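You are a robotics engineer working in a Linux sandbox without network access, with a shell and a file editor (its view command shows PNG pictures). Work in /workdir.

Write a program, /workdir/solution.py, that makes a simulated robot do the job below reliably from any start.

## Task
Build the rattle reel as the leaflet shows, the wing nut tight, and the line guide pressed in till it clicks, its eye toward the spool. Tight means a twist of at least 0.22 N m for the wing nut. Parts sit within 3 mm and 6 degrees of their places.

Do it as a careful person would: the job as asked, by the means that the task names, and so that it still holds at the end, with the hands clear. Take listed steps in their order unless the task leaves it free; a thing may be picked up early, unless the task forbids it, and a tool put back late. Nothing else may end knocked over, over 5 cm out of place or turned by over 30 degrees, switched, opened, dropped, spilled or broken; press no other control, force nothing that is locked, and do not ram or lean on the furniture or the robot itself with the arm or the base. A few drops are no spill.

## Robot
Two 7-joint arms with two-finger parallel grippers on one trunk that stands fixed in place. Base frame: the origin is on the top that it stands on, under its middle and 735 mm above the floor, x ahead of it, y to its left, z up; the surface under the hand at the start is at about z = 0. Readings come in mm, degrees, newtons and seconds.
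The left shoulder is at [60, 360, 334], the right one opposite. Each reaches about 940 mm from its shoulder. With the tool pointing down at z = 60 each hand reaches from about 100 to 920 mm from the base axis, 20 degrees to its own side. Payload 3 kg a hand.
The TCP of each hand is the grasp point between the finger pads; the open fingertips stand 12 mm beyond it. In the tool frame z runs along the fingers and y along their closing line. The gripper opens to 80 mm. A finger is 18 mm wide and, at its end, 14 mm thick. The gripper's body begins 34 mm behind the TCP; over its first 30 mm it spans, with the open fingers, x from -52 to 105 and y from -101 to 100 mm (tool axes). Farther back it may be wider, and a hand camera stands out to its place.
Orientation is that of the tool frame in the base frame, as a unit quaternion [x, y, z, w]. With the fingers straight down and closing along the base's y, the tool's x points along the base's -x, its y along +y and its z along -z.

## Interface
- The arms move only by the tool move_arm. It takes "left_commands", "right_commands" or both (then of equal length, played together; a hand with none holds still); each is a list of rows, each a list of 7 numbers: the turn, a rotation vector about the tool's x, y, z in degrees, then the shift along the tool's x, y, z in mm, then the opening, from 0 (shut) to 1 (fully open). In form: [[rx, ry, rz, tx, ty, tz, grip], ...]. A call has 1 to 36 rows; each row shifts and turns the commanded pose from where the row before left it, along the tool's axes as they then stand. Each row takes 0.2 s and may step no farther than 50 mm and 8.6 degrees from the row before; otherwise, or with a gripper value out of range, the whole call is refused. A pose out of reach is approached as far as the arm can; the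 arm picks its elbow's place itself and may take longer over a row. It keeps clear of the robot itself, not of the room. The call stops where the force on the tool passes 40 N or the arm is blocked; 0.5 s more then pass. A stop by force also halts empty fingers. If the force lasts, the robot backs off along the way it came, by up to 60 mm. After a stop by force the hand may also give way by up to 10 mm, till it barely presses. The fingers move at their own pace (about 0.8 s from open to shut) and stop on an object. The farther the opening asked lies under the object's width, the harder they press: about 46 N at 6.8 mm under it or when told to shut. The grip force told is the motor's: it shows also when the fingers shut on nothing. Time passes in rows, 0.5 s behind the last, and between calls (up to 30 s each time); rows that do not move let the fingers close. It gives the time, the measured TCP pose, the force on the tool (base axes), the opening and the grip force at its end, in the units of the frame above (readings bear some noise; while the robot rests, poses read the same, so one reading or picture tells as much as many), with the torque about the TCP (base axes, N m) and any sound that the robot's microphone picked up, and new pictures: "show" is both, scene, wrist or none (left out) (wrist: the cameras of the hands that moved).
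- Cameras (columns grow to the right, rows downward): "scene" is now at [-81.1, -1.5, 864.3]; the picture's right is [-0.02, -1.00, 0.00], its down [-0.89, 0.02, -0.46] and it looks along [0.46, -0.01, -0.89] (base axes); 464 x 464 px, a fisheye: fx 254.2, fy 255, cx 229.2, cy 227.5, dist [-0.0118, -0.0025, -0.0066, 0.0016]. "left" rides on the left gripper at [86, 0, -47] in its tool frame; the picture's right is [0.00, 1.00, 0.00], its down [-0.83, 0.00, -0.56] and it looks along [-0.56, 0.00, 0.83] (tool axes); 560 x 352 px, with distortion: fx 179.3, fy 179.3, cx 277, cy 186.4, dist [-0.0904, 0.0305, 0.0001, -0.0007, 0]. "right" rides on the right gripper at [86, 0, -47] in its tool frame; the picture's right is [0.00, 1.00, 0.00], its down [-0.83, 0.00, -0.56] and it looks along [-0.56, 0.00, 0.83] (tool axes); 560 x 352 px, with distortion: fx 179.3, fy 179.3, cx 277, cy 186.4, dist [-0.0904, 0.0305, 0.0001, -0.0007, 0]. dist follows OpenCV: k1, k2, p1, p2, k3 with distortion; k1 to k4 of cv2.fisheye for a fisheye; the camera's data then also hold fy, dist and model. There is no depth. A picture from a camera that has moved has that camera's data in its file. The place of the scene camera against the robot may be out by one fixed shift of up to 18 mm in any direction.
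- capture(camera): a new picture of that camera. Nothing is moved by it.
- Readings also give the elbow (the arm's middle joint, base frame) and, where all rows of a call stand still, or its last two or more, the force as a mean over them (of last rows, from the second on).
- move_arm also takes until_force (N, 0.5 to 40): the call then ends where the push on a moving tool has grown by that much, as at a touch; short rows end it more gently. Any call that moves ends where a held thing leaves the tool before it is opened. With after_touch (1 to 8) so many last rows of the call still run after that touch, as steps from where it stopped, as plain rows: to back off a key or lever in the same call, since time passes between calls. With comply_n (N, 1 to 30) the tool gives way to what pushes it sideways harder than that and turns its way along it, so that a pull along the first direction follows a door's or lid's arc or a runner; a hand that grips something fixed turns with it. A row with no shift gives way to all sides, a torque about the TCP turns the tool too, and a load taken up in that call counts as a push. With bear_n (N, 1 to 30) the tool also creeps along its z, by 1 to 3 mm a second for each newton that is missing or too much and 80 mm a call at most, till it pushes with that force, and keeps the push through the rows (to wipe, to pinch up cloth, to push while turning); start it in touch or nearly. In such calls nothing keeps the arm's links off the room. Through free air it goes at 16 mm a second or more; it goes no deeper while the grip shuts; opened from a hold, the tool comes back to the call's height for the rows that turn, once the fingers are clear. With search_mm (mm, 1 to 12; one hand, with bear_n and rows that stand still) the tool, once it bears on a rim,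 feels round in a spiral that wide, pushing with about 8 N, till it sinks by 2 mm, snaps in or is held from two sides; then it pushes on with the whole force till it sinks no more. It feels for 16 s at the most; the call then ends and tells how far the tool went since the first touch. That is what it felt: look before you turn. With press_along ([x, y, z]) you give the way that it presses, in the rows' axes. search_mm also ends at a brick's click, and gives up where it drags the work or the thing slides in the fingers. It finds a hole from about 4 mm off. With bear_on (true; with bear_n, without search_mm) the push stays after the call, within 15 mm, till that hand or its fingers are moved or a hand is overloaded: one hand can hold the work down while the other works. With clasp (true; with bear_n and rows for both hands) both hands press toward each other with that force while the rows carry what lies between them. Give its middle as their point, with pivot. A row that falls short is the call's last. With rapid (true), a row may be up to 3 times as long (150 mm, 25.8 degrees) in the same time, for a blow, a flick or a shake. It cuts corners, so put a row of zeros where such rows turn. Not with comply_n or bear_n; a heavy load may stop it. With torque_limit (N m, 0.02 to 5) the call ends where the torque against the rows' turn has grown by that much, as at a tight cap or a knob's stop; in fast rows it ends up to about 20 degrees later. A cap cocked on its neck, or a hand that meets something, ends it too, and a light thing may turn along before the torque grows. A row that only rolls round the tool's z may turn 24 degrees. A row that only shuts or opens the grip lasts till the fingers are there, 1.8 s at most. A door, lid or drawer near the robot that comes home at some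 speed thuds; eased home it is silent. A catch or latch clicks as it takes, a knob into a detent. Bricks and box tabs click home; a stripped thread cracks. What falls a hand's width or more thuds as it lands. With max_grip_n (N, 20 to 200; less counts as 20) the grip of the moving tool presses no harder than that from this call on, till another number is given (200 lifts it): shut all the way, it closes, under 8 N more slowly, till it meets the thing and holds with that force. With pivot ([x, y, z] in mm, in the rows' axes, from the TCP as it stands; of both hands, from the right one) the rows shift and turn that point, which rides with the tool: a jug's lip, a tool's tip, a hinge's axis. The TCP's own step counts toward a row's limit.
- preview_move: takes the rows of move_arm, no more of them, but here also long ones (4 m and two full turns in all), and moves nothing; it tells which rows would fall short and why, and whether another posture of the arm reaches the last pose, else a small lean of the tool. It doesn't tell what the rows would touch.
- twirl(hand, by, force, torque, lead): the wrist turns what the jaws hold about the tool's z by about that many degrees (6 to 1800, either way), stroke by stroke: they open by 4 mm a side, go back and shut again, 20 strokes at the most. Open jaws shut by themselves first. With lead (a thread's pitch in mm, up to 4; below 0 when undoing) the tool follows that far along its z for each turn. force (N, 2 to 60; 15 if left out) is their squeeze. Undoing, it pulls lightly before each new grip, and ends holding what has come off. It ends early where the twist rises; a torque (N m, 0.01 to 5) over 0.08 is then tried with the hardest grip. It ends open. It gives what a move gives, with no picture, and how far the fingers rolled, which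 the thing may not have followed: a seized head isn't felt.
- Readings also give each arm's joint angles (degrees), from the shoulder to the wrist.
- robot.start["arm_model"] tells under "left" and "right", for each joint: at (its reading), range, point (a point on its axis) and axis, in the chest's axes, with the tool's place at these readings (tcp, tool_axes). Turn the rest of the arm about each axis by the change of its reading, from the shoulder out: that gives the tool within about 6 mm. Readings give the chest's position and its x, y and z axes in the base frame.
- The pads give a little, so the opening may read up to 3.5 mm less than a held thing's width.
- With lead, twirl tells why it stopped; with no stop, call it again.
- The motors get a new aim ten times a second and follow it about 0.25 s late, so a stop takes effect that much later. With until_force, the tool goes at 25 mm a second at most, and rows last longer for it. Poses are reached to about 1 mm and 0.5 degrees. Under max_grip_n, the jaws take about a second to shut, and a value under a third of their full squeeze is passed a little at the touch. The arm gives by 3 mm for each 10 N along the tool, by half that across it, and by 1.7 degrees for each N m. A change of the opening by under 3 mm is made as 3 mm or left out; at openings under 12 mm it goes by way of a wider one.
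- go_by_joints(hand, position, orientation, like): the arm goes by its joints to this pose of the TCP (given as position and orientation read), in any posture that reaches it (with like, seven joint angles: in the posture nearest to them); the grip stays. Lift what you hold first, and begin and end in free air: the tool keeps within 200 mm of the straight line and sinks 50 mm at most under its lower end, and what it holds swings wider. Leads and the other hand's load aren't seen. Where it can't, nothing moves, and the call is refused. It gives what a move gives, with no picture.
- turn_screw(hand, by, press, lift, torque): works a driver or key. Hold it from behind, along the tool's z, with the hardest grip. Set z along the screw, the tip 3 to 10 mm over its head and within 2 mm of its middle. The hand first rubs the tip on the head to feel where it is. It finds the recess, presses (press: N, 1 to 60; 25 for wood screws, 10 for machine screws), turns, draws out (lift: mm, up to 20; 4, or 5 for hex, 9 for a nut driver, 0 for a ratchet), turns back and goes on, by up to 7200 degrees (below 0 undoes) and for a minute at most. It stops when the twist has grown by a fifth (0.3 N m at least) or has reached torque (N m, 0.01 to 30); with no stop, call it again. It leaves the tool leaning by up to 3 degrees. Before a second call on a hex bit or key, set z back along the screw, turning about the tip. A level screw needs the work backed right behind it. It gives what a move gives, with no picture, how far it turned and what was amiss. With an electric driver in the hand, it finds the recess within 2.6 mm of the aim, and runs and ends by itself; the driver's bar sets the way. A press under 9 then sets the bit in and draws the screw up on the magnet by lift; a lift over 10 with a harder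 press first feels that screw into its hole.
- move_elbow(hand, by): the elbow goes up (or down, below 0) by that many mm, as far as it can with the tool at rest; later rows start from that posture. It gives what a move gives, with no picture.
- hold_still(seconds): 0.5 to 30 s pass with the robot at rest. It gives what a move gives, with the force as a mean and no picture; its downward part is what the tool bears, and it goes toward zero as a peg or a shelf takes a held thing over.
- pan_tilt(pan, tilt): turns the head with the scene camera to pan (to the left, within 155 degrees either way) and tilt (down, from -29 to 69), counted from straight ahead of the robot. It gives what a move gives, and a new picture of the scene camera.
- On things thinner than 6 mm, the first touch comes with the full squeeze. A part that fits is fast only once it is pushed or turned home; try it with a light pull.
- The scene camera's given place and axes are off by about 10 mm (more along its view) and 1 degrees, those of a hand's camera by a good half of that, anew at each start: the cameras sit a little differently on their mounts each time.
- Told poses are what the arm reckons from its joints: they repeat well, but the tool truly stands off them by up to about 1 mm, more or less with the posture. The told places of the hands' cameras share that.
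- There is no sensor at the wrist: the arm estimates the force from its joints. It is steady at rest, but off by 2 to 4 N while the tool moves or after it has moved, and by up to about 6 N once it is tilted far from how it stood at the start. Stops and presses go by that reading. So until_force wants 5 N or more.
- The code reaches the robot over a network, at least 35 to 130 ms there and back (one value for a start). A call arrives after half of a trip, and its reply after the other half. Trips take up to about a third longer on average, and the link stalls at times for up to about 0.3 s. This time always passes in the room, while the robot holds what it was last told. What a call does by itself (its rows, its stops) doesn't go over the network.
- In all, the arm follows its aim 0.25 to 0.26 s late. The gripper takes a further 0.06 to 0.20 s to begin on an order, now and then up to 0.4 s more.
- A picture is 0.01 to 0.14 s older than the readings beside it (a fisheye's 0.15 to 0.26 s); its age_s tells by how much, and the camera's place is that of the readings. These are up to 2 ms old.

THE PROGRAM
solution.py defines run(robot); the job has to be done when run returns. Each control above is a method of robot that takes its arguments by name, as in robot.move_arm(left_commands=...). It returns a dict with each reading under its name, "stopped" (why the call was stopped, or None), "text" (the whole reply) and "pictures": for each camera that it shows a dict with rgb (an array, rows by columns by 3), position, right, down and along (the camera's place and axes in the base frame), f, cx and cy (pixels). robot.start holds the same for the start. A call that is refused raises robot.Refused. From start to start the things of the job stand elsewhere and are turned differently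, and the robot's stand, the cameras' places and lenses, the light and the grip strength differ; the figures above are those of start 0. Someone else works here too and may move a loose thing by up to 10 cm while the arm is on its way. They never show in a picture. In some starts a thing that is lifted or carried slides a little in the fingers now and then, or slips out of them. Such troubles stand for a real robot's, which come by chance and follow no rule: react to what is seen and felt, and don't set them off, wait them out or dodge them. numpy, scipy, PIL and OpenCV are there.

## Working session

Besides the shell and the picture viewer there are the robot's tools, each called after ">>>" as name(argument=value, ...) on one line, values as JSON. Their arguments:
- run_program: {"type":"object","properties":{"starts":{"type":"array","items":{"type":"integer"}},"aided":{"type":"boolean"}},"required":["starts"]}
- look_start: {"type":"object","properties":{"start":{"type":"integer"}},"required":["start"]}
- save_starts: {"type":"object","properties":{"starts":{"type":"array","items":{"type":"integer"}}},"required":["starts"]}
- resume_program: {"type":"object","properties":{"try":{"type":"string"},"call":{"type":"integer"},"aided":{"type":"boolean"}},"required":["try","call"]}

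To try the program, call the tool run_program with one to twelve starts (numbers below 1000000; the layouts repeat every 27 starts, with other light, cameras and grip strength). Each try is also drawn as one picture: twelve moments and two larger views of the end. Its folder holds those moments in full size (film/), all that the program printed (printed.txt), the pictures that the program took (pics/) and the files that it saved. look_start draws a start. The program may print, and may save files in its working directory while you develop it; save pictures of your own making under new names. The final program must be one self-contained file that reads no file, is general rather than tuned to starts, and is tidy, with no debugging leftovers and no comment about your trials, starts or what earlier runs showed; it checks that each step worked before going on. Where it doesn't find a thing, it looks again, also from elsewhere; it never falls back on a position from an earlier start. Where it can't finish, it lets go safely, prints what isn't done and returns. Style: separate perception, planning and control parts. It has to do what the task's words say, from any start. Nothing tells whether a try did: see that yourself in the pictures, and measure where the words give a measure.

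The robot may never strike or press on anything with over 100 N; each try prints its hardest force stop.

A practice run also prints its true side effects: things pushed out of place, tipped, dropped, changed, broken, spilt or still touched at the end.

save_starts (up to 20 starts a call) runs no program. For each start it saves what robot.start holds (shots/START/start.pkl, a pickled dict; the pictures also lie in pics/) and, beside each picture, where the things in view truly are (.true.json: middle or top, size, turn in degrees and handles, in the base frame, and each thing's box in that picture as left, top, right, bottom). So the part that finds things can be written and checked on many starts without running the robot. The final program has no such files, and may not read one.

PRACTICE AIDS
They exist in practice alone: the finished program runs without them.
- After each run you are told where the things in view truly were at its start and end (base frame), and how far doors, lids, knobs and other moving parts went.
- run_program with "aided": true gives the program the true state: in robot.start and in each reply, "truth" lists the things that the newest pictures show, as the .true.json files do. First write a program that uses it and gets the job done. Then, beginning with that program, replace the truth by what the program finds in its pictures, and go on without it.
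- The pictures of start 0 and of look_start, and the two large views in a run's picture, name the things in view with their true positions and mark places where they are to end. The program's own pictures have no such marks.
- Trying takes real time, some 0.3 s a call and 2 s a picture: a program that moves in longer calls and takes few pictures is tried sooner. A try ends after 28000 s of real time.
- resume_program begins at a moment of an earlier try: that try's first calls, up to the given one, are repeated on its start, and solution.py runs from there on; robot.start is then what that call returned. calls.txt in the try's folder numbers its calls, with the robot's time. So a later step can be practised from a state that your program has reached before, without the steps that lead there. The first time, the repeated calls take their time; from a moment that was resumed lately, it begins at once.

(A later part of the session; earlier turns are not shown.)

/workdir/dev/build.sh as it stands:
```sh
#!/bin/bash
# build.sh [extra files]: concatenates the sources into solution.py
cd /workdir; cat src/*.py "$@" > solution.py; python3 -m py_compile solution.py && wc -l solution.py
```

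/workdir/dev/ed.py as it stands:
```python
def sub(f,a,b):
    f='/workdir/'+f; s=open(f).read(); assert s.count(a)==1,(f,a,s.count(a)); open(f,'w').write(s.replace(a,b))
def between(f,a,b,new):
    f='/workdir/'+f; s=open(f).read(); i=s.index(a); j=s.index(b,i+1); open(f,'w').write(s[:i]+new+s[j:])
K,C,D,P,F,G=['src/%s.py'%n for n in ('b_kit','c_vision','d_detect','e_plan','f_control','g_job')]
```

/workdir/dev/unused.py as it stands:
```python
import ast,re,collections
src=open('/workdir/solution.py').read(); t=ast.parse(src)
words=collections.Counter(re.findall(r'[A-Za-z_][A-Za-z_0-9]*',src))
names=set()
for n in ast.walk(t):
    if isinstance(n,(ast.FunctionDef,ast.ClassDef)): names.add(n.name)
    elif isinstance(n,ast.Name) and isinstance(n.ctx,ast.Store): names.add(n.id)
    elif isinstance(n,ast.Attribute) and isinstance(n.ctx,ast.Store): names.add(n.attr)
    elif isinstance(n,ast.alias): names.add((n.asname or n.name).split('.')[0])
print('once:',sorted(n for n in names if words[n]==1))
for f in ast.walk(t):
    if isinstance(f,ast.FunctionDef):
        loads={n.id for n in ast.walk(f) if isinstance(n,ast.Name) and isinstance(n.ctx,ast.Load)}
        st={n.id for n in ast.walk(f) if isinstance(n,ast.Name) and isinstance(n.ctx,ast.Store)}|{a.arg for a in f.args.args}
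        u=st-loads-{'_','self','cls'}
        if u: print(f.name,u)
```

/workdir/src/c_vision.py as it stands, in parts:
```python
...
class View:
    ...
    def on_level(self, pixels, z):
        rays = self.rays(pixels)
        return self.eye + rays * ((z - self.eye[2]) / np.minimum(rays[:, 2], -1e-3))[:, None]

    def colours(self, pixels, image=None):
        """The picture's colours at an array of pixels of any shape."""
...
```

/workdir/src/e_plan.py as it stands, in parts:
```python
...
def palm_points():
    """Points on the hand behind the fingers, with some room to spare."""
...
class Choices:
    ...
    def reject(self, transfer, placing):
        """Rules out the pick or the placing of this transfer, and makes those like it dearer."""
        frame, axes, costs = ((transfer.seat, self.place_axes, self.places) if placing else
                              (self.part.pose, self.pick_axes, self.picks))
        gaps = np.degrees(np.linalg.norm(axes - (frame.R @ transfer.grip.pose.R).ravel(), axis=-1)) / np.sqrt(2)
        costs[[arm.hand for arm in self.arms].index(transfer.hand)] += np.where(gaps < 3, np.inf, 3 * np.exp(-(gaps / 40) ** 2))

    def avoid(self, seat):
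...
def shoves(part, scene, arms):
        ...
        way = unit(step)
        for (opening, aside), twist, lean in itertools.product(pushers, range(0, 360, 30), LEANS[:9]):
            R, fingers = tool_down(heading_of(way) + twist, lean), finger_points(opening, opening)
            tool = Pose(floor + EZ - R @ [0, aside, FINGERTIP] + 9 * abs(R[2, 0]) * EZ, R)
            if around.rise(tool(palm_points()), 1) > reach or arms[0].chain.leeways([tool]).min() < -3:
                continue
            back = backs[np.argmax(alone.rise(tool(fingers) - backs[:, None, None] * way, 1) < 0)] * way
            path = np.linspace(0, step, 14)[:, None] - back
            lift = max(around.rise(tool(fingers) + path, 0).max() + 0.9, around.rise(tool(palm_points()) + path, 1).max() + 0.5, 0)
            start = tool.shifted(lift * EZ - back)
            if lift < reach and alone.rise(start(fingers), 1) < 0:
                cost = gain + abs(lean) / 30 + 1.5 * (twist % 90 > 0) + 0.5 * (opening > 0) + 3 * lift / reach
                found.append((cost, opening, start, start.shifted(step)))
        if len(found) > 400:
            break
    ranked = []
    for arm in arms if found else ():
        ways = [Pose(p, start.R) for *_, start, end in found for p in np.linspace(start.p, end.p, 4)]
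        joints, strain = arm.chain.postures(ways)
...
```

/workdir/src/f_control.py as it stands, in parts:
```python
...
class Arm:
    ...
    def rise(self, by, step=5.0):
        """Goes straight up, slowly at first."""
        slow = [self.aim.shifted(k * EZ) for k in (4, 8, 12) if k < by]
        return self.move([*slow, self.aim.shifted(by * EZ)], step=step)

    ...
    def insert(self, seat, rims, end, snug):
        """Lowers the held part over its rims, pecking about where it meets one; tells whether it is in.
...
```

```bash
cd /workdir; cat src/c_vision.py
```

```text
# ======================================================================================
# Perception: cameras and edge fitting
# ======================================================================================

class Mount:
    """How a camera truly sits on its mount, against its told place (in the camera's axes)."""

    def __init__(self):
        self.error = Pose()
        self.board_colour = np.zeros(3)


class View:
    """One picture with the place that it was taken from."""

    def __init__(self, picture, mount, tool=None, opening=80.0):
        self.rgb = np.ascontiguousarray(picture["rgb"][:, :, :3])
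        self.image = cv2.GaussianBlur(self.rgb.astype(np.float32), (0, 0), 0.6)
        self.focal = np.array([picture["f"], picture.get("fy", picture["f"])], float)
        self.centre = np.array([picture["cx"], picture["cy"]], float)
        self.dist = np.r_[picture.get("dist", []), np.zeros(5)][:5]
        self.fisheye = picture.get("model") == "fisheye"
        axes = np.array([picture["right"], picture["down"], picture["along"]], float).T
        self.told = Pose(picture["position"], Rotation.from_matrix(axes).as_matrix())
        self.mount, self.tool, self.opening = mount, None, opening
        if tool is not None:
            self.tool = Pose(tool.p, self.told.R @ CAMERA_IN_TOOL.R.T)
            self.told = self.tool @ CAMERA_IN_TOOL
        self.drift = np.zeros(3)
        self.fields = {}

    @property
    def pose(self):
        return (self.told @ self.mount.error).shifted(self.drift)

    @property
    def eye(self):
        return self.pose.p

    def gripper(self):
        return [] if self.tool is None else [Body(gripper_shape(self.opening), self.tool.shifted(self.drift))]

    def project(self, points):
        """Pixels of the points, and which of them fall inside the picture."""
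        q = self.pose.local(points)
        k = self.dist
        if self.fisheye:
            side = np.maximum(np.hypot(q[:, 0], q[:, 1]), 1e-9)
            a = np.arctan2(side, q[:, 2])
            scale = a * (1 + k[0] * a ** 2 + k[1] * a ** 4 + k[2] * a ** 6 + k[3] * a ** 8) / side
            flat, ahead = q[:, :2] * scale[:, None], a < 1.05
        else:
            x, y = (q[:, :2] / np.maximum(q[:, 2:], 1e-3)).T
            r2 = x * x + y * y
            scale = 1 + k[0] * r2 + k[1] * r2 ** 2 + k[4] * r2 ** 3
            flat = np.c_[x * scale + 2 * k[2] * x * y + k[3] * (r2 + 2 * x * x),
                         y * scale + k[2] * (r2 + 2 * y * y) + 2 * k[3] * x * y]
            ahead = (q[:, 2] > 5) & (r2 < 3.5)
        pixels = np.clip(flat * self.focal + self.centre, -1e4, 1e4)
        size = np.array(self.rgb.shape[1::-1])
        return pixels, ahead & (pixels > 4).all(1) & (pixels < size - 5).all(1)

    def rays(self, pixels):
        K = np.array([[self.focal[0], 0, self.centre[0]], [0, self.focal[1], self.centre[1]], [0, 0, 1]])
        pixels = np.array(pixels, float).reshape(-1, 1, 2)
        if self.fisheye:
            flat = cv2.fisheye.undistortPoints(pixels, K, self.dist[:4])
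        else:
            flat = cv2.undistortPointsIter(pixels, K, self.dist, None, None, (3, 40, 1e-8))
        return unit(np.c_[flat[:, 0], np.ones(len(flat))]) @ self.pose.R.T

    def on_level(self, pixels, z):
        rays = self.rays(pixels)
        return self.eye + rays * ((z - self.eye[2]) / np.minimum(rays[:, 2], -1e-3))[:, None]

    def colours(self, pixels, image=None):
        """The picture's colours at an array of pixels of any shape."""
        image = self.image if image is None else image
        flat = np.asarray(pixels, np.float32).reshape(-1, 2)
        padded = np.resize(flat, (-(-len(flat) // 1000) * 1000, 2)).reshape(-1, 1000, 2)
        if not len(flat):
            return np.zeros((*np.shape(pixels)[:-1], image[0, 0].size))
        values = cv2.remap(image, padded, None, cv2.INTER_CUBIC, borderMode=cv2.BORDER_REPLICATE)
        return values.reshape(len(padded) * 1000, -1)[:len(flat)].reshape(*np.shape(pixels)[:-1], -1)

    def tones(self):
        red, green, blue = np.log(self.image + 6).transpose(2, 0, 1)
        return np.dstack([red - green, blue - green, green])

    def likeness(self, name):
        """Per pixel, 0 to 1: how much more it has this thing's colour than the board's or the table's."""
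        def fitness(kind):
            total = 0.0
            for usual, shading, width in COLOURS[kind]:
                spread = np.diag([0.04 * width, 0.045 * width, 0.16]) ** 2 + np.outer(shading, shading)
                gap = self.tones - self.mount.board_colour - usual
                total += np.exp(-0.5 * (gap @ np.linalg.inv(spread) * gap).sum(2))
            return total

        if name not in self.fields:
            own = fitness(name)
            if name == "bell":
                own += fitness("bell by the red half") * cv2.dilate(self.likeness("red half"), np.ones((25, 25)))
            share = (own / (own + fitness("board") + fitness("table") + 0.003)).astype(np.float32)
            self.fields[name] = cv2.medianBlur(share, 5)
        return self.fields[name]

    def sees(self, points, others=(), grow=0.5):
        seen = self.project(points)[1]
        for other in [*others, *self.gripper()]:
            seen[seen] = ~other.hides(self.eye, points[seen], grow)
        return seen


def visible_edges(view, body, others=(), on_gripper=False):
    """Points of the body's edges in view, with their pixels, normals in the picture and darkness."""
    points, tangents, dark = body.shape.edges(body.pose.local(view.eye))
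    points, tangents = body.pose(points), tangents @ body.pose.R.T
    lifted = points + 1.2 * unit(view.eye - points)
    seen = ~body.hides(view.eye, lifted, -0.3)
    seen &= view.project(points)[1] if on_gripper else view.sees(lifted, [b for b in others if b is not body], 0.8)
    points, tangents, dark = points[seen], tangents[seen], dark[seen]
    pixels = view.project(points)[0]
    along = unit(view.project(points + 0.1 * tangents)[0] - pixels)
    return points, pixels, np.c_[-along[:, 1], along[:, 0]], dark


def edge_strength(view, pixels, normals, dark, reach):
    """Contrast across each edge point at offsets along its normal: (offsets, strengths)."""
    offsets = np.arange(-reach - 1.0, reach + 1.01, 0.5)
    along = np.c_[normals[:, 1], -normals[:, 0]]
    across = pixels[:, None] + offsets[:, None] * normals[:, None]
    profile = sum(view.colours(across + side * along[:, None]) for side in (-0.8, 0.0, 0.8)) / 3
    slope = profile[:, 2:] - profile[:, :-2]
    strength = np.linalg.norm(slope, axis=2)
    return offsets[1:-1], np.where(dark[:, None] * slope.sum(2) < 0, 0.0, strength)


def match_edges(view, pixels, normals, dark, reach):
    """For each edge point: how far off along its normal the picture's edge lies, and a weight."""
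    offsets, strength = edge_strength(view, pixels, normals, dark, reach)
    before, here, after = strength[:, :-2], strength[:, 1:-1], strength[:, 2:]
    nearness = np.exp(-0.5 * (offsets[1:-1] / (0.6 * reach)) ** 2)
    merit = np.where((here > before) & (here >= after), np.sqrt(here) * nearness, 0.0)
    rows, best = np.arange(len(pixels)), merit.argmax(1)
    a, b, c = before[rows, best], here[rows, best], after[rows, best]
    offset = offsets[1:-1][best] + 0.25 * (a - c) / np.minimum(a - 2 * b + c, -1e-6)
    found = merit[rows, best] > 0
    return np.where(found, offset, 0.0), found * np.clip((b - 3.0) / 12.0, 0, 1)


def fit(views, free, others=(), reaches=(4, 3, 2, 1.5, 1.5), mount=None, drift=0.0, focus=None):
    """Moves bodies till their edges lie on those of the pictures; gives the share that matched.

    free lists (body, sigmas) or (body, sigmas, frame): how far the body may shift along (mm) and
    turn about (degrees) the frame's axes. With mount, those are the same for the cameras' mounts,
    which the fingers then help to fix; drift is how far each view may stand off its told place.
    Edges near the focus count most.
    """
    mounts = list({id(v.mount): v.mount for v in views}.values()) if mount is not None else []
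    to_radians = np.array([1, 1, 1, *[np.pi / 180] * 3])
    sigmas = np.concatenate([np.array(f[1]) * to_radians for f in free] +
                            [np.array(mount) * to_radians for _ in mounts] + [np.full(3 * len(views), drift)])
    frames = [f[2] if len(f) > 2 else Pose(f[0].pose.p) for f in free]
    bodies = [f[0] for f in free]
    first_view = 6 * (len(free) + len(mounts))
    total = np.zeros(len(sigmas))
    share = 0.0
    for reach in reaches:
        rows, misses, weights = [], [], []
        for v, view in enumerate(views):
            items = list(enumerate(bodies))
            if mounts and view.tool is not None:
                items.append((None, Body(finger_marks(view.opening), view.tool.shifted(view.drift))))
            for b, body in items:
                points, pixels, normals, dark = visible_edges(view, body, [*bodies, *others], b is None)
                if not len(points):
                    continue
                miss, weight = match_edges(view, pixels, normals, dark, reach)
                if focus is not None:
                    weight = weight / (1 + (np.linalg.norm(points - focus, axis=1) / 70) ** 2)
                g = np.stack([((view.project(points + 0.05 * e)[0] - pixels) * normals).sum(1) / 0.05
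                              for e in np.eye(3)], 1)
                J = np.zeros((len(points), len(sigmas)))
                if b is not None:
                    J[:, 6 * b:6 * b + 6] = np.c_[g @ frames[b].R, np.cross(points - frames[b].p, g) @ frames[b].R]
                    J[:, first_view + 3 * v:first_view + 3 * v + 3] = -g
                if mounts:
                    m, cam = 6 * (len(free) + mounts.index(view.mount)), view.pose
                    J[:, m:m + 6] = -np.c_[g @ cam.R, np.cross(points - cam.p, g) @ cam.R]
                rows.append(J * sigmas)
                misses.append(miss)
                weights.append(weight)
        if not rows:
            return 0.0
        J, miss, weight = np.vstack(rows), np.concatenate(misses), np.concatenate(weights)
        step = np.zeros(len(sigmas))
        for scale in (0.7 * reach, 0.5 * reach, 0.35 * reach, 0.3 * reach):
            w = weight / (1 + ((miss - J @ step) / scale) ** 2) ** 2 / 0.7 ** 2
            step = np.linalg.solve(J.T @ (J * w[:, None]) + np.eye(len(step)), J.T @ (w * miss) - total)
        share = float(np.mean(weight * (np.abs(miss - J @ step) < 0.7)))
        total += step
        step = step * sigmas
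        for b, body in enumerate(bodies):
            shift, spin = frames[b].R @ step[6 * b:6 * b + 3], frames[b].R @ step[6 * b + 3:6 * b + 6]
            body.pose = body.pose.turned(Rotation.from_rotvec(spin).as_matrix(), frames[b].p).shifted(shift)
            frames[b] = frames[b].shifted(shift)
        for k, m in enumerate(mounts):
            d = step[6 * (len(free) + k):][:6]
            m.error = m.error @ Pose(d[:3], Rotation.from_rotvec(d[3:]).as_matrix())
        for v, view in enumerate(views):
            view.drift = view.drift + step[first_view + 3 * v:][:3]
    return share


def edge_field(view, blur):
    """Per pixel, the doubled direction of the edge there; its length nears 1 on a clear edge."""
    if blur not in view.fields:
        gx = cv2.Sobel(view.image, cv2.CV_32F, 1, 0, scale=0.25)
        gy = cv2.Sobel(view.image, cv2.CV_32F, 0, 1, scale=0.25)
        xx, yy, xy = (gx * gx).sum(2), (gy * gy).sum(2), (gx * gy).sum(2)
        field = np.dstack([xx - yy, 2 * xy]) / (xx + yy + 12.0 ** 2)[:, :, None]
        view.fields[blur] = cv2.GaussianBlur(field, (0, 0), blur)
    return view.fields[blur]


def apart_from(view, bodies):
    """A copy of the view in which a scan doesn't find the edges that these bodies explain."""
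    known = np.zeros(view.rgb.shape[:2], np.uint8)
    for body in bodies:
        points = body.pose(np.vstack([body.shape.creases, body.shape.edges(body.pose.local(view.eye))[0]]))
        pixels = view.project(points[view.sees(points + 1.2 * unit(view.eye - points), bodies, -0.3)])[0]
        known[tuple(np.rint(pixels).astype(int).T[::-1])] = 1
    rest = copy.copy(view)
    rest.fields = {**view.fields, 1.0: edge_field(view, 1.0) * (1 - cv2.dilate(known, np.ones((5, 5))))[:, :, None]}
    return rest


def scan(views, body, shifts, others=(), blur=1.0, most=250, on_gripper=False):
    """How well the body's edges agree with the pictures (-1 to 1) at each of the shifts."""
    score, count = np.zeros(len(shifts)), 0
    for view in views:
        points, _, normals, _ = visible_edges(view, body, others, on_gripper)
        keep = slice(None, None, len(points) // most + 1)
        points, (nx, ny) = points[keep], normals[keep].T
        if len(points):
            pixels = view.project((points + shifts[:, None]).reshape(-1, 3))[0]
            size = np.array(view.rgb.shape[1::-1])
            col, row = np.clip(np.rint(pixels), 0, size - 1).astype(int).T
            field = edge_field(view, blur)[row, col].reshape(len(shifts), -1, 2)
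            score += field[:, :, 0] @ (nx * nx - ny * ny) + field[:, :, 1] @ (2 * nx * ny)
            count += len(points)
    return score / max(count, 20)


def grid(reach, step, axes=(EX, EY)):
    ticks = np.arange(-round(reach / step), round(reach / step) + 1) * step
    return np.array(list(itertools.product(ticks, repeat=len(axes)))) @ np.array(axes)
```

```bash
cd /workdir; cat src/d_detect.py; awk 'length>126 {print FILENAME": "FNR": "length}' src/*.py; grep -n on_level dev/*.py | head
```

```text
# ======================================================================================
# Perception: the board, the cameras' mounts and the parts
# ======================================================================================

# How well a shape has to agree with its picture.
GONE, FOUND, PLAIN, SURE = 0.18, 0.3, 0.5, 0.6


def top_view(view, frame, half, step, z):
    """The picture laid flat on level z of the frame: (colours, which cells are in view)."""
    xs, ys = np.meshgrid(np.arange(-half[0], half[0] + 1, step), np.arange(-half[1], half[1] + 1, step))
    pixels, inside = view.project(frame(np.c_[xs.ravel(), ys.ravel(), np.full(xs.size, z)]))
    return view.colours(pixels).reshape(*xs.shape, 3), inside.reshape(xs.shape)


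def find_board(view):
    """The blue parts board in the head's picture, to about 2 cm, or None."""
    step, middle = 5.0, np.array([350.0, 0.0, 0.0])
    xs, ys = np.meshgrid(np.arange(-310, 311, step), np.arange(-170, 171, step))
    on_board = (np.abs(xs) < BOARD_HALF[0]) & (np.abs(ys) < BOARD_HALF[1])
    cells = np.c_[xs.ravel(), ys.ravel(), np.full(xs.size, BOARD_TOP + 3)]
    wood = (BOARD.distance(cells) < 1) | (BRACKET.distance(BRACKET_ON_BOARD.local(cells)) < 1)
    pattern = np.where(on_board & ~wood.reshape(xs.shape), 1.0, -1.0).astype(np.float32)
    best = (-1.0, None)
    for yaw in range(0, 180, 2):
        frame = upright(middle, yaw)
        colours, inside = top_view(view, frame, (750, 750), step, BOARD_TOP)
        blueness = np.log((colours[:, :, 2].clip(0) + 8) / (colours[:, :, 0].clip(0) + 8))
        over_cast = blueness - np.percentile(blueness[inside], 85)
        blue = (np.clip(over_cast / 0.12 - 0.4, 0, 1) * inside).astype(np.float32)
        for flip in (0, 180):
            scores = cv2.matchTemplate(blue, pattern[::-1, ::-1] if flip else pattern, cv2.TM_CCORR)
            _, score, _, corner = cv2.minMaxLoc(scores / (pattern > 0).sum())
            if score > best[0]:
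                best = (score, upright(frame([corner[0] * step - 440, corner[1] * step - 580, 0]), yaw + flip))
    return best[1] if best[0] > 0.35 else None


def seat_camera_on_fingers(views):
    """A first, rough correction of a hand camera's place from where it sees the fingers."""
    view = views[0]
    for reach, step, blur in ((16, 1.6, 2.0), (2, 0.5, 1.0)):
        shifts = grid(reach, step, np.eye(3))
        score = sum(scan([v], Body(finger_marks(v.opening), v.tool), shifts @ v.pose.R.T, blur=blur,
                         on_gripper=True) for v in views)
        view.mount.error = view.mount.error @ Pose(-shifts[score.argmax()])


def calibrate(views, board, bracket):
    """Fixes a hand camera's mount and the places of board and bracket; gives the share matched."""
    seat_camera_on_fingers(views)
    for view in views:
        seen = board.at(board.pose)
        for reach, step, blur in ((63, 3.0, 2.5), (4, 1.0, 1.0)):
            shifts = grid(reach, step)
            score = scan([view], seen, shifts, blur=blur)
            score += scan([view], bracket.at(seen.pose @ BRACKET_ON_BOARD), shifts, blur=blur)
            seen.pose = seen.pose.shifted(shifts[score.argmax()])
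        view.drift = board.pose.p - seen.pose.p
    offset = np.median([view.drift for view in views], axis=0)
    board.pose = board.pose.shifted(-offset)
    for view in views:
        view.drift = np.zeros(3)
    loose = (5, 5, 2, 0, 0, 2)
    fit(views, [(board, loose)], reaches=(9, 7, 6, 5, 4, 3), mount=(3, 3, 3, 1, 1, 1), drift=0.1)
    bracket.pose = board.pose @ BRACKET_ON_BOARD
    return fit(views, [(board, loose), (bracket, loose)], reaches=(3, 2.5, 2, 1.5, 1.5),
               mount=(3, 3, 3, 1, 1, 1), drift=0.2)


def locate_leaflet(views, scene):
    shifts = grid(48, 3.0, scene.board.pose.R.T[:2])
    tries = [scene.leaflet.at(scene.leaflet.pose.turned(turn(EZ, yaw))) for yaw in range(-6, 7)]
    scores = np.array([scan(views, body, shifts, [scene.board], blur=1.5) for body in tries])
    best, shift = np.unravel_index(scores.argmax(), scores.shape)
    if scores.max() > 0.4:
        scene.leaflet.pose = tries[best].pose.shifted(shifts[shift])
        fit(views, [(scene.leaflet, (5, 5, 0, 1, 0, 2), scene.leaflet.pose)], [scene.board])


def learn_board_colour(views, scene):
    points = scene.board.pose(grid(130, 13, (2 * EX, EY)) + (BOARD_TOP + 1) * EZ)
    tones = [view.colours(view.project(points[view.sees(points, scene.solids())])[0], view.tones) for view in views]
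    views[0].mount.board_colour = np.median(np.vstack(tones), axis=0)


def overlap(views, body, others):
    """How much of the body's outline has its colour, and how well outline and patch cover each other, 0 to 1."""
    common = inner = either = 0.0
    for view in views:
        pixels, inside = view.project(body.pose(body.shape.corners))
        if inside.mean() > 0.5:
            low, high = pixels.min(0), pixels.max(0)
            ticks = [np.linspace(a - 0.3 * (b - a), b + 0.3 * (b - a), 40) for a, b in zip(low, high)]
            pixels = np.stack(np.meshgrid(*ticks), -1).reshape(-1, 2)
            rays, depth = view.rays(pixels), np.linalg.norm(body.middle - view.eye)
            depths = np.minimum(depth, (body.lowest + 3 - view.eye[2]) / np.minimum(rays[:, 2], -1e-3))
            seen = view.sees(view.eye + rays * depths[:, None], others, 1.0)
            covered = body.hides(view.eye, view.eye + 2 * depth * rays[seen])
            like = view.colours(pixels[seen], view.likeness(body.name))[:, 0].clip(0, 1)
            common += (like * covered).sum()
            inner += covered.sum()
            either += np.maximum(like, covered).sum() + 0.1 * (~seen).sum()
    return common / max(inner, 40.0), common / max(either, 100.0)


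def in_sight(view, body, others):
    """Whether the view has a fair share of the body's edges."""
    bare = visible_edges(view, body, on_gripper=True)[0]
    return len(visible_edges(view, body, others)[0]) > max(0.4 * len(bare), 20)


def settle(views, body, others, sigmas, reach=0.0):
    """Lays the body on its picture from up to reach mm off; gives how well it agrees there, 0 to 1."""
    if reach:
        shifts = grid(reach, reach / 5)
        body.pose = body.pose.shifted(shifts[scan(views, body, shifts, others).argmax()])
    share = fit(views, [(body, sigmas, Pose(body.middle))], others, reaches=(4, 3, 2, 1.5))
    coloured, covered = overlap(views, body, others)
    if body.name in RODS:
        edges = [scan([view], body, grid(0.5, 0.5), others).max() for view in views if in_sight(view, body, others)]
        edges += [0.25] * (len(edges) < 2)
        return float((0.8 * (np.mean(edges) + min(edges)) - 0.15) * min(6 * coloured, 1))
    return float(np.sqrt(share * covered))


def nearest_views(views, point, others):
    seeing = [view for view in views if view.sees(point[None], others)[0]]
    return sorted(seeing, key=lambda view: np.linalg.norm(view.eye - point))[:3]


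def colour_peaks(views, name, scene, frame, half, most):
    """Places within the area round the frame where the part's colour stands on the table in all views."""
    step, shape = 3.0, SHAPES[name]
    xs, ys = np.meshgrid(np.arange(-half[0], half[0] + 1, step), np.arange(-half[1], half[1] + 1, step))
    points = frame(np.c_[xs.ravel(), ys.ravel(), np.zeros(xs.size)])
    size = np.ptp(shape.corners, axis=0)
    points[:, 2] = scene.ground(points) + min(size.min() / 2, 8.0)
    total, count = np.zeros(xs.size), np.zeros(xs.size)
    for view in views:
        seen = view.sees(points, scene.solids(), 1.0)
        seen[seen] = view.sees(points[seen], [scene.stand, scene.leaflet, Body(MASTS, Pose())], 6.0)
        total[seen] += view.colours(view.project(points[seen])[0], view.likeness(name))[:, 0]
        count += seen
    colour = (total / (count + 0.3)).reshape(xs.shape)
    blur = np.median(size) / 4 / step
    merit = cv2.GaussianBlur(colour, (0, 0), blur) - cv2.GaussianBlur(colour, (0, 0), 4 * blur)
    peaks = np.flatnonzero((merit >= cv2.dilate(merit, np.ones((int(4 * blur) | 3,) * 2))) & (merit > 0.1))
    return points[peaks[np.argsort(-merit.ravel()[peaks])][:most]]


def edge_peaks(views, name, scene, frame, half, most):
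    """Places within the area round the frame where the edges of a rod show, standing or lying."""
    shape, others, tile, found = SHAPES[name], scene.solids(), 32, []
    turns = [np.eye(3), *(turn(EZ, yaw) @ LYING[name] for yaw in range(0, 180, 12))]
    for x, y in itertools.product(*(np.arange(-reach, reach + 1, tile) for reach in half)):
        place, shifts = frame([x, y, 0]), grid(tile / 2, 2.0)
        levels = scene.ground(place + shifts)
        place[2], shifts[:, 2] = levels.max(), levels - levels.max()
        seeing = nearest_views(views, place + 8 * EZ, others)
        if len(seeing) >= min(len(views), 2):
            for R in turns:
                scores = scan(seeing, Body(shape, resting(shape, place, R)), shifts, most=50)
                found.append((scores.max(), place + shifts[scores.argmax()]))
    places = []
    for _, place in sorted(found, key=lambda item: -item[0]):
        if len(places) < most and all(np.linalg.norm(place - other) > 15 for other in places):
            places.append(place)
    return places


def stances(name, place, scene):
    """The ways in which the part may rest with its middle over the place: lists of poses, with sigmas."""
    shape = SHAPES[name]
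    foot = shape.corners[shape.corners[:, 2] < 1.5] * [1, 1, 0]
    level = np.median(scene.ground(place + 0.4 * foot))
    slope = np.linalg.lstsq(np.c_[foot[:, :2], np.ones(len(foot))], scene.ground(place + foot), rcond=None)[0]
    place = np.array([*place[:2], level])
    spins = [turn(EZ, yaw) for yaw in range(0, PERIODS.get(name, 1), 6 if "half" in name else 12)]
    yield [resting(shape, place, R) for R in spins], (3, 3, 0.5, 0.7, 0.7, 6)
    if "half" in name and 0.03 < np.hypot(*slope[:2]) < 0.4:
        tipped = turn_between(EZ, unit([-slope[0], -slope[1], 1]))
        yield [Pose([*resting(shape, place, tipped).p[:2], slope[2] + 1], tipped @ R) for R in spins], (4, 4, 3, 5, 5, 6)
    if name == "wing nut" and any(body.distance(place + 3 * EZ + grid(20, 2)).min() < 0 for body in scene.solids()):
        yield [resting(shape, place, turn(EZ, yaw) @ turn(EY, 20)) for yaw in range(0, 360, 15)], (3, 3, 2, 8, 8, 8)
    if name in RODS:
        yield [resting(shape, place, turn(EZ, yaw) @ LYING[name]) for yaw in range(0, 180, 8)], (3, 3, 1.5, 4, 4, 10)
        yield [Pose(place + (tilt / 10 - 4) * EZ, turn(EZ, yaw) @ turn(EX, tilt)) for tilt in (10, 20, 34, 48, 62, 76)
               for yaw in range(0, 360, 20 if tilt < 30 else 10)], (3, 3, 3, 6, 6, 6)
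    elif name in LYING:
        yield [resting(shape, place, turn(EZ, yaw) @ LYING[name]) for yaw in range(0, 360, 15)], (3, 3, 0.5, 1, 1, 10)


def can_rest(rod, scene):
    """Whether a rod can stay so: it cuts through nothing, and if it leans, it has a rest or stands in a hole."""
    axis = rod.pose(np.outer(np.linspace(0.1, 1.9, 19), rod.shape.middle))
    axis = axis[np.argsort(axis[:, 2])]
    gaps = np.min([body.distance(axis) for body in scene.solids()], 0)
    in_hole = scene.ground(axis[:1])[0] > max(rod.lowest + 2, BOARD_TOP + 5)
    propped = in_hole or gaps[6:].min() < 10 or not 8 < rod.pose.tilt < 80
    return propped and gaps[4 * in_hole:].min() > 1.0 and rod.lowest > -3 and scene.stand.distance(axis).min() > 20


def recognise(views, name, place, scene):
    """The likeliest pose of such a part at about this place: (agreement, body)."""
    others, found = scene.solids(), []
    views = nearest_views(views, np.array([*place[:2], scene.ground(place[None])[0] + 10]), others)
    shifts = grid(*((12, 2.0) if "half" in name else (9, 1.5) if name in RODS else (6, 1.2)))
    for poses, sigmas in stances(name, place, scene):
        bodies = [Body(SHAPES[name], pose, name) for pose in poses]
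        scores = np.array([sum((scan([view], body, shifts, others, most=150) for view in views), np.zeros(len(shifts)))
                           for body in bodies])
        for k in np.argsort(-scores.max(1))[:3]:
            bodies[k].pose = bodies[k].pose.shifted(shifts[scores[k].argmax()])
            agreement = settle(views, bodies[k], others, sigmas)
            found.append((agreement * (name not in RODS or can_rest(bodies[k], scene)), bodies[k]))
    return max(found, key=lambda item: item[0])


def refit_held(view, held, grip, others, margin):
    """Finds how a part sits in the fingers now; it counts as slid where that matches better by the margin."""
    def pinch(body):
        across = view.tool.R[:, 1]
        return Pose(body.pose(grip.pinch), np.c_[unit(np.cross(across, -body.pose.axis)), across, -body.pose.axis])

    def refit(body):
        if body.name in ("red half", "cream half", "guide"):
            yaws = np.arange(-28, 29, 2) * (1.5 if body.name == "guide" else 1.0)
            turned = [body.at(body.pose @ Pose(R=turn(EZ, yaw))) for yaw in yaws]
            scores = np.array([scan([view], other, grid(1, 1), others, most=600).max() for other in turned])
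            body = turned[(scores - 0.002 * np.abs(yaws)).argmax()]
        spin = 2.0 * (body.name in PERIODS)
        return fit([view], [(body, (0.5, 0.3, 1.0, 0.5, 2.0, spin), pinch(body))], others), body

    def slide(body):
        return 0.02 * np.linalg.norm(body.pose(grip.pinch) - frame.p) + 0.005 * angle_between(body.pose.axis, held.pose.axis)

    frame, tips = pinch(held), np.arange(-42, 43, 3)
    share, best = refit(held.at(held.pose))
    if share < SURE:
        shifts = grid(10, 1.0, (0.7 * frame.R[:, 0], frame.R[:, 2]))
        tries = [held.at(held.pose.turned(turn(frame.R[:, 1], tip), frame.p)) for tip in tips]
        scores = np.array([scan([view], body, shifts, others) for body in tries])
        scores -= 0.004 * np.linalg.norm(shifts, axis=1) + 0.002 * np.abs(tips)[:, None]
        likeliest = np.argsort(-scores.max(1))[:3]
        slid = [refit(tries[k].at(tries[k].pose.shifted(shifts[scores[k].argmax()]))) for k in likeliest]
        best = max([(share + margin, best), *slid], key=lambda item: item[0] - slide(item[1]))[1]
    # A picture tells the guide's turn to a few degrees only, and a pinch seldom turns it.
    doubtful = np.clip(wrap(held.pose.yaw - best.pose.yaw), -2.5, 2.5) * (held.name == "guide")
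    held.pose = best.pose @ Pose(R=turn(EZ, doubtful))


class Scene:
    """What the robot knows to stand on the table."""

    AREA = (400, 300)

    def __init__(self, board_pose):
        self.board = Body(BOARD, board_pose, "board")
        self.bracket = Body(BRACKET, board_pose @ BRACKET_ON_BOARD, "bracket")
        self.leaflet = Body(LEAFLET, board_pose @ LEAFLET_BEHIND_BOARD, "leaflet")
        self.stand = Body(STAND, Pose(), "stand")
        self.loose, self.built, self.empty_spots = [], [], []

    @property
    def axle(self):
        return self.bracket.pose([*AXLE_AT, 0])

    def solids(self, without=None):
        fixed = [self.board, self.bracket, self.leaflet, self.stand]
        return [body for body in fixed + self.loose + self.built if body is not without]

    def ground(self, points):
        """The height of the broad, level top that lies under each point."""
        heights = np.zeros(len(points))
        for body in [self.board, self.bracket, *(b for b in self.built if "half" in b.name)]:
            for frame, *size in body.shape.boxes + body.shape.cylinders:
                q = np.abs((body.pose @ frame).local(points))[:, :2]
                if len(size) == 2:
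                    on = (np.hypot(*q.T) < size[0]) & (size[0] > 20)
                else:
                    on = (q < size[0][:2]).all(1) & (size[0][:2].min() > 10)
                heights[on] = np.maximum(heights[on], body.pose(frame.p)[2] + np.atleast_1d(size[-1])[-1])
        return heights

    def register(self, view, focus, held):
        """Shifts the view till the fixed things, above all near the focus, lie on their pictures.

        The bracket has some play on the board: a look at it follows that, with all that it carries.
        """
        before = self.bracket.pose
        play = np.array([0.5, 0.5, 0, 0, 0, 0.25]) * (np.linalg.norm((focus - before.p)[:2]) < 75)
        fit([view], [(self.board, np.zeros(6)), (self.bracket, play)], self.solids() + held,
            reaches=(3, 2, 1.5, 1.5), drift=0.5, focus=focus)
        for body in self.built:
            body.pose = self.bracket.pose @ before.inverse() @ body.pose

    def fitted(self, name):
        return next(body for body in [self.bracket, *self.built] if body.name == name)

    def refit_spool(self, views, held=()):
        """Follows the red half, which has some play and can turn on its bushing, with all that it carries."""
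        red = self.fitted("red half")
        rungs = [body for body in self.built if body.name == "rung"]
        shape = spool_shape(11, 44, BELL_PINS, [red.pose.local(rung.pose.p)[:2] for rung in rungs])
        others = [body for body in self.solids(red) if body not in rungs] + list(held)
        spins = np.arange(-26, 27, 2)
        tries = [Body(shape, red.pose @ Pose(R=turn(EZ, spin))) for spin in spins]
        scores = np.array([scan(views, body, grid(0.7, 0.7), others, most=600).max() for body in tries])
        spool = tries[(scores - 0.015 * (spins != 0) - 0.001 * np.abs(spins)).argmax()]
        fit(views, [(spool, (0.3, 0.3, 0.2, 0, 0, 3))], others)
        change = spool.pose @ red.pose.inverse()
        for body in self.built[self.built.index(red):]:
            body.pose = change @ body.pose

    def follow_down(self, view, half, seat):
        """Finds a half that was let go on its way to the seat: it may have sunk, and turned a little."""
        shifts = np.outer(np.arange(-1.0, half.pose.p[2] - seat.p[2] + 4), EZ)
        tries = [half.at(upright(seat.p, seat.yaw + spin)) for spin in range(-28, 29, 2)]
        scores = np.array([scan([view], body, shifts, self.solids(), most=600) for body in tries])
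        best, shift = np.unravel_index(scores.argmax(), scores.shape)
        half.pose = tries[best].pose.shifted(shifts[shift])
        fit([view], [(half, (0.3, 0.3, 1.0, 0.5, 0.5, 2))], self.solids())

    def refit_nut(self, view, height):
        """Follows the wing nut, which has been turned down to about this height."""
        nut = self.fitted("wing nut")
        tries = [nut.at(upright([*nut.pose.p[:2], height], yaw)) for yaw in range(0, 180, 4)]
        nut.pose = max(tries, key=lambda body: scan([view], body, grid(1, 1), self.solids(nut)).max()).pose
        fit([view], [(nut, (0.3, 0.3, 1.0, 0, 0, 3))], self.solids(nut))

    def stance_of(self, views, rung):
        """A fitted rung as the views show it: upright, or leaning in its hole."""
        others, pivot = self.solids(rung), rung.pose([0, 0, 4])
        tries = [rung.at(rung.pose)] + [rung.at(rung.pose.turned(turn(toward(way), lean), pivot))
                                        for lean in (8, 13) for way in range(0, 360, 15)]
        scores = np.array([scan(views, body, grid(1, 1), others).max() for body in tries])
        tries = [tries[k] for k in {0, *np.argsort(-scores)[:2]}]
        shares = [fit(views, [(body, (0.5, 0.5, 0.5, 2, 2, 0), Pose(pivot))], others) for body in tries]
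        return max(zip(shares, tries), key=lambda item: item[0] - 0.1 * (item[1].pose.tilt > 5))

    def doubt(self, body):
        """How much less a find counts on the board's printed label, or where a look or a pinch found nothing."""
        on_label = LABEL.distance(self.board.pose.local(body.middle[None]))[0] < 16
        misses = sum(name == body.name and np.linalg.norm(body.middle - spot) < 12 for name, spot in self.empty_spots)
        return 0.15 * (on_label + misses)

    def mistaken(self, views, part, agreement):
        """Whether what was taken for this part agrees better with another of its colour."""
        return any(recognise(views, other, part.middle, self)[0] > agreement
                   for pair in LOOKALIKES if part.name in pair for other in pair - {part.name})

    def in_holder(self, part):
        return any(np.linalg.norm(self.board.pose(at) - part.pose.p) < 4 for at in HOLDERS.get(part.name, ()))

    def candidates(self, views, name, count, near=None, reach=130, least=FOUND):
        """What looks like a part of this name, anywhere or near a place: (agreement, body), the likeliest first."""
        frame, half = (self.board.pose, self.AREA) if near is None else (Pose(near), (reach, reach))
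        places = list(colour_peaks(views, name, self, frame, half, count + 3))
        if name in RODS:
            views = [apart_from(view, self.solids()) for view in views]
            places += edge_peaks(views, name, self, frame, half, count + 3)
        found = [recognise(views, name, place, self) for place in places]
        for at in HOLDERS.get(name, ()):
            body = Body(SHAPES[name], self.board.pose @ Pose(at), name)
            seeing = nearest_views(views, body.middle + 8 * EZ, self.solids())
            found.append((settle(seeing, body, self.solids(), (1, 1, 0.5, 0.7, 0.7, 3)) + 0.1, body))
        found, taken = [(agreement - self.doubt(body), body) for agreement, body in found], []
        for agreement, body in sorted(found, key=lambda item: -item[0]):
            known = self.loose + [other for _, other in taken]
            if agreement > least and all(np.linalg.norm(body.middle - other.middle) > 12 for other in known):
                taken.append((agreement, body))
                if body.pose.tilt < 3.5:
                    body.pose = body.pose.turned(turn_between(body.pose.axis, EZ), body.middle)
        return taken[:count]

    def search(self, views, name, count=1, **where):
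        """Takes the likeliest candidates into the scene as loose parts, and gives them."""
        parts = [body for _, body in self.candidates(views, name, count, **where)]
        self.loose += parts
        return parts

    def confirm(self, view, part):
        """Refits a loose part to a near view; tells whether it may still be there, which a pinch then settles."""
        spin = 4 if part.name in PERIODS or part.pose.tilt > 45 else 0
        tip = 2.0 if 3 < part.pose.tilt < 45 else 0.2
        tries = {reach: part.at(part.pose) for reach in (0.0, 4.0)}
        scores = {reach: settle([view], body, self.solids(part), (3, 3, tip / 2, tip, tip, spin), reach)
                  for reach, body in tries.items()}
        reach = max(scores, key=lambda reach: scores[reach] - 0.015 * reach)
        agreement = scores[reach]
        if agreement < PLAIN and not self.in_holder(part):
            self.loose.remove(part)
            better = self.search([view], part.name, near=part.middle, reach=32, least=max(FOUND, agreement + 0.1))
            if better or agreement < GONE:
                return False
            self.loose.append(part)
        seen = tries[reach].pose
        if self.in_holder(tries[reach]) and abs(wrap(seen.yaw - part.pose.yaw)) < 9:
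            # A holder tells the pose better than one picture does.
            seen = Pose(0.3 * seen.p + 0.7 * part.pose.p, part.pose.R)
        if agreement > GONE:
            part.pose = seen
        return True

    def shows(self, view, part):
        """Whether the view shows the fitted part in its place."""
        seen, others = part.at(part.pose), self.solids(part)
        play = 1.1 if part.name == "bell" else 0.5
        share = fit([view], [(seen, (play, play, 1.0, 1, 1, 3 * (part.name in PERIODS)))], others)
        coloured = overlap([view], seen, others)[0]
        return (in_sight(view, part, others) and coloured > 0.1 and share + 0.2 * coloured > 0.56
                and np.linalg.norm(seen.middle - part.middle) < 3.0)

    def hanging(self, views, part):
        """The part where it hangs over its place, if the views show it there."""
        shifts = np.outer(np.arange(4.0, 100.0), EZ)
        seen = part.at(part.pose.shifted(shifts[scan(views, part, shifts, self.solids(part)).argmax()]))
        agreement = settle(views, seen, self.solids(part), (1, 1, 2, 3, 3, 3 * (part.name in PERIODS)))
        return seen if agreement > SURE and seen.middle[2] > part.middle[2] + 3.0 else None
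src/e_plan.py: 143: 127
src/e_plan.py: 405: 128
src/e_plan.py: 553: 131
```

```bash
cd /workdir; python3 - <<'E'
import sys; sys.path.insert(0,'dev')
from ed import *
between(C,'    def on_level(self, pixels, z):','    def colours(self','')
sub(P,'''            lift = max(around.rise(tool(fingers) + path, 0).max() + 0.9, around.rise(tool(palm_points()) + path, 1).max() + 0.5, 0)
''','''            lift = max(around.rise(tool(fingers) + path, 0).max() + 0.9,
                       around.rise(tool(palm_points()) + path, 1).max() + 0.5, 0)
''')
sub(P,'''        costs[[arm.hand for arm in self.arms].index(transfer.hand)] += np.where(gaps < 3, np.inf, 3 * np.exp(-(gaps / 40) ** 2))
''','''        row = [arm.hand for arm in self.arms].index(transfer.hand)
        costs[row] += np.where(gaps < 3, np.inf, 3 * np.exp(-(gaps / 40) ** 2))
''')
E
dev/build.sh; python3 -c "import solution"; python3 dev/unused.py
```

```text
2583 solution.py
once: ['__call__', '__matmul__', 'run']
```

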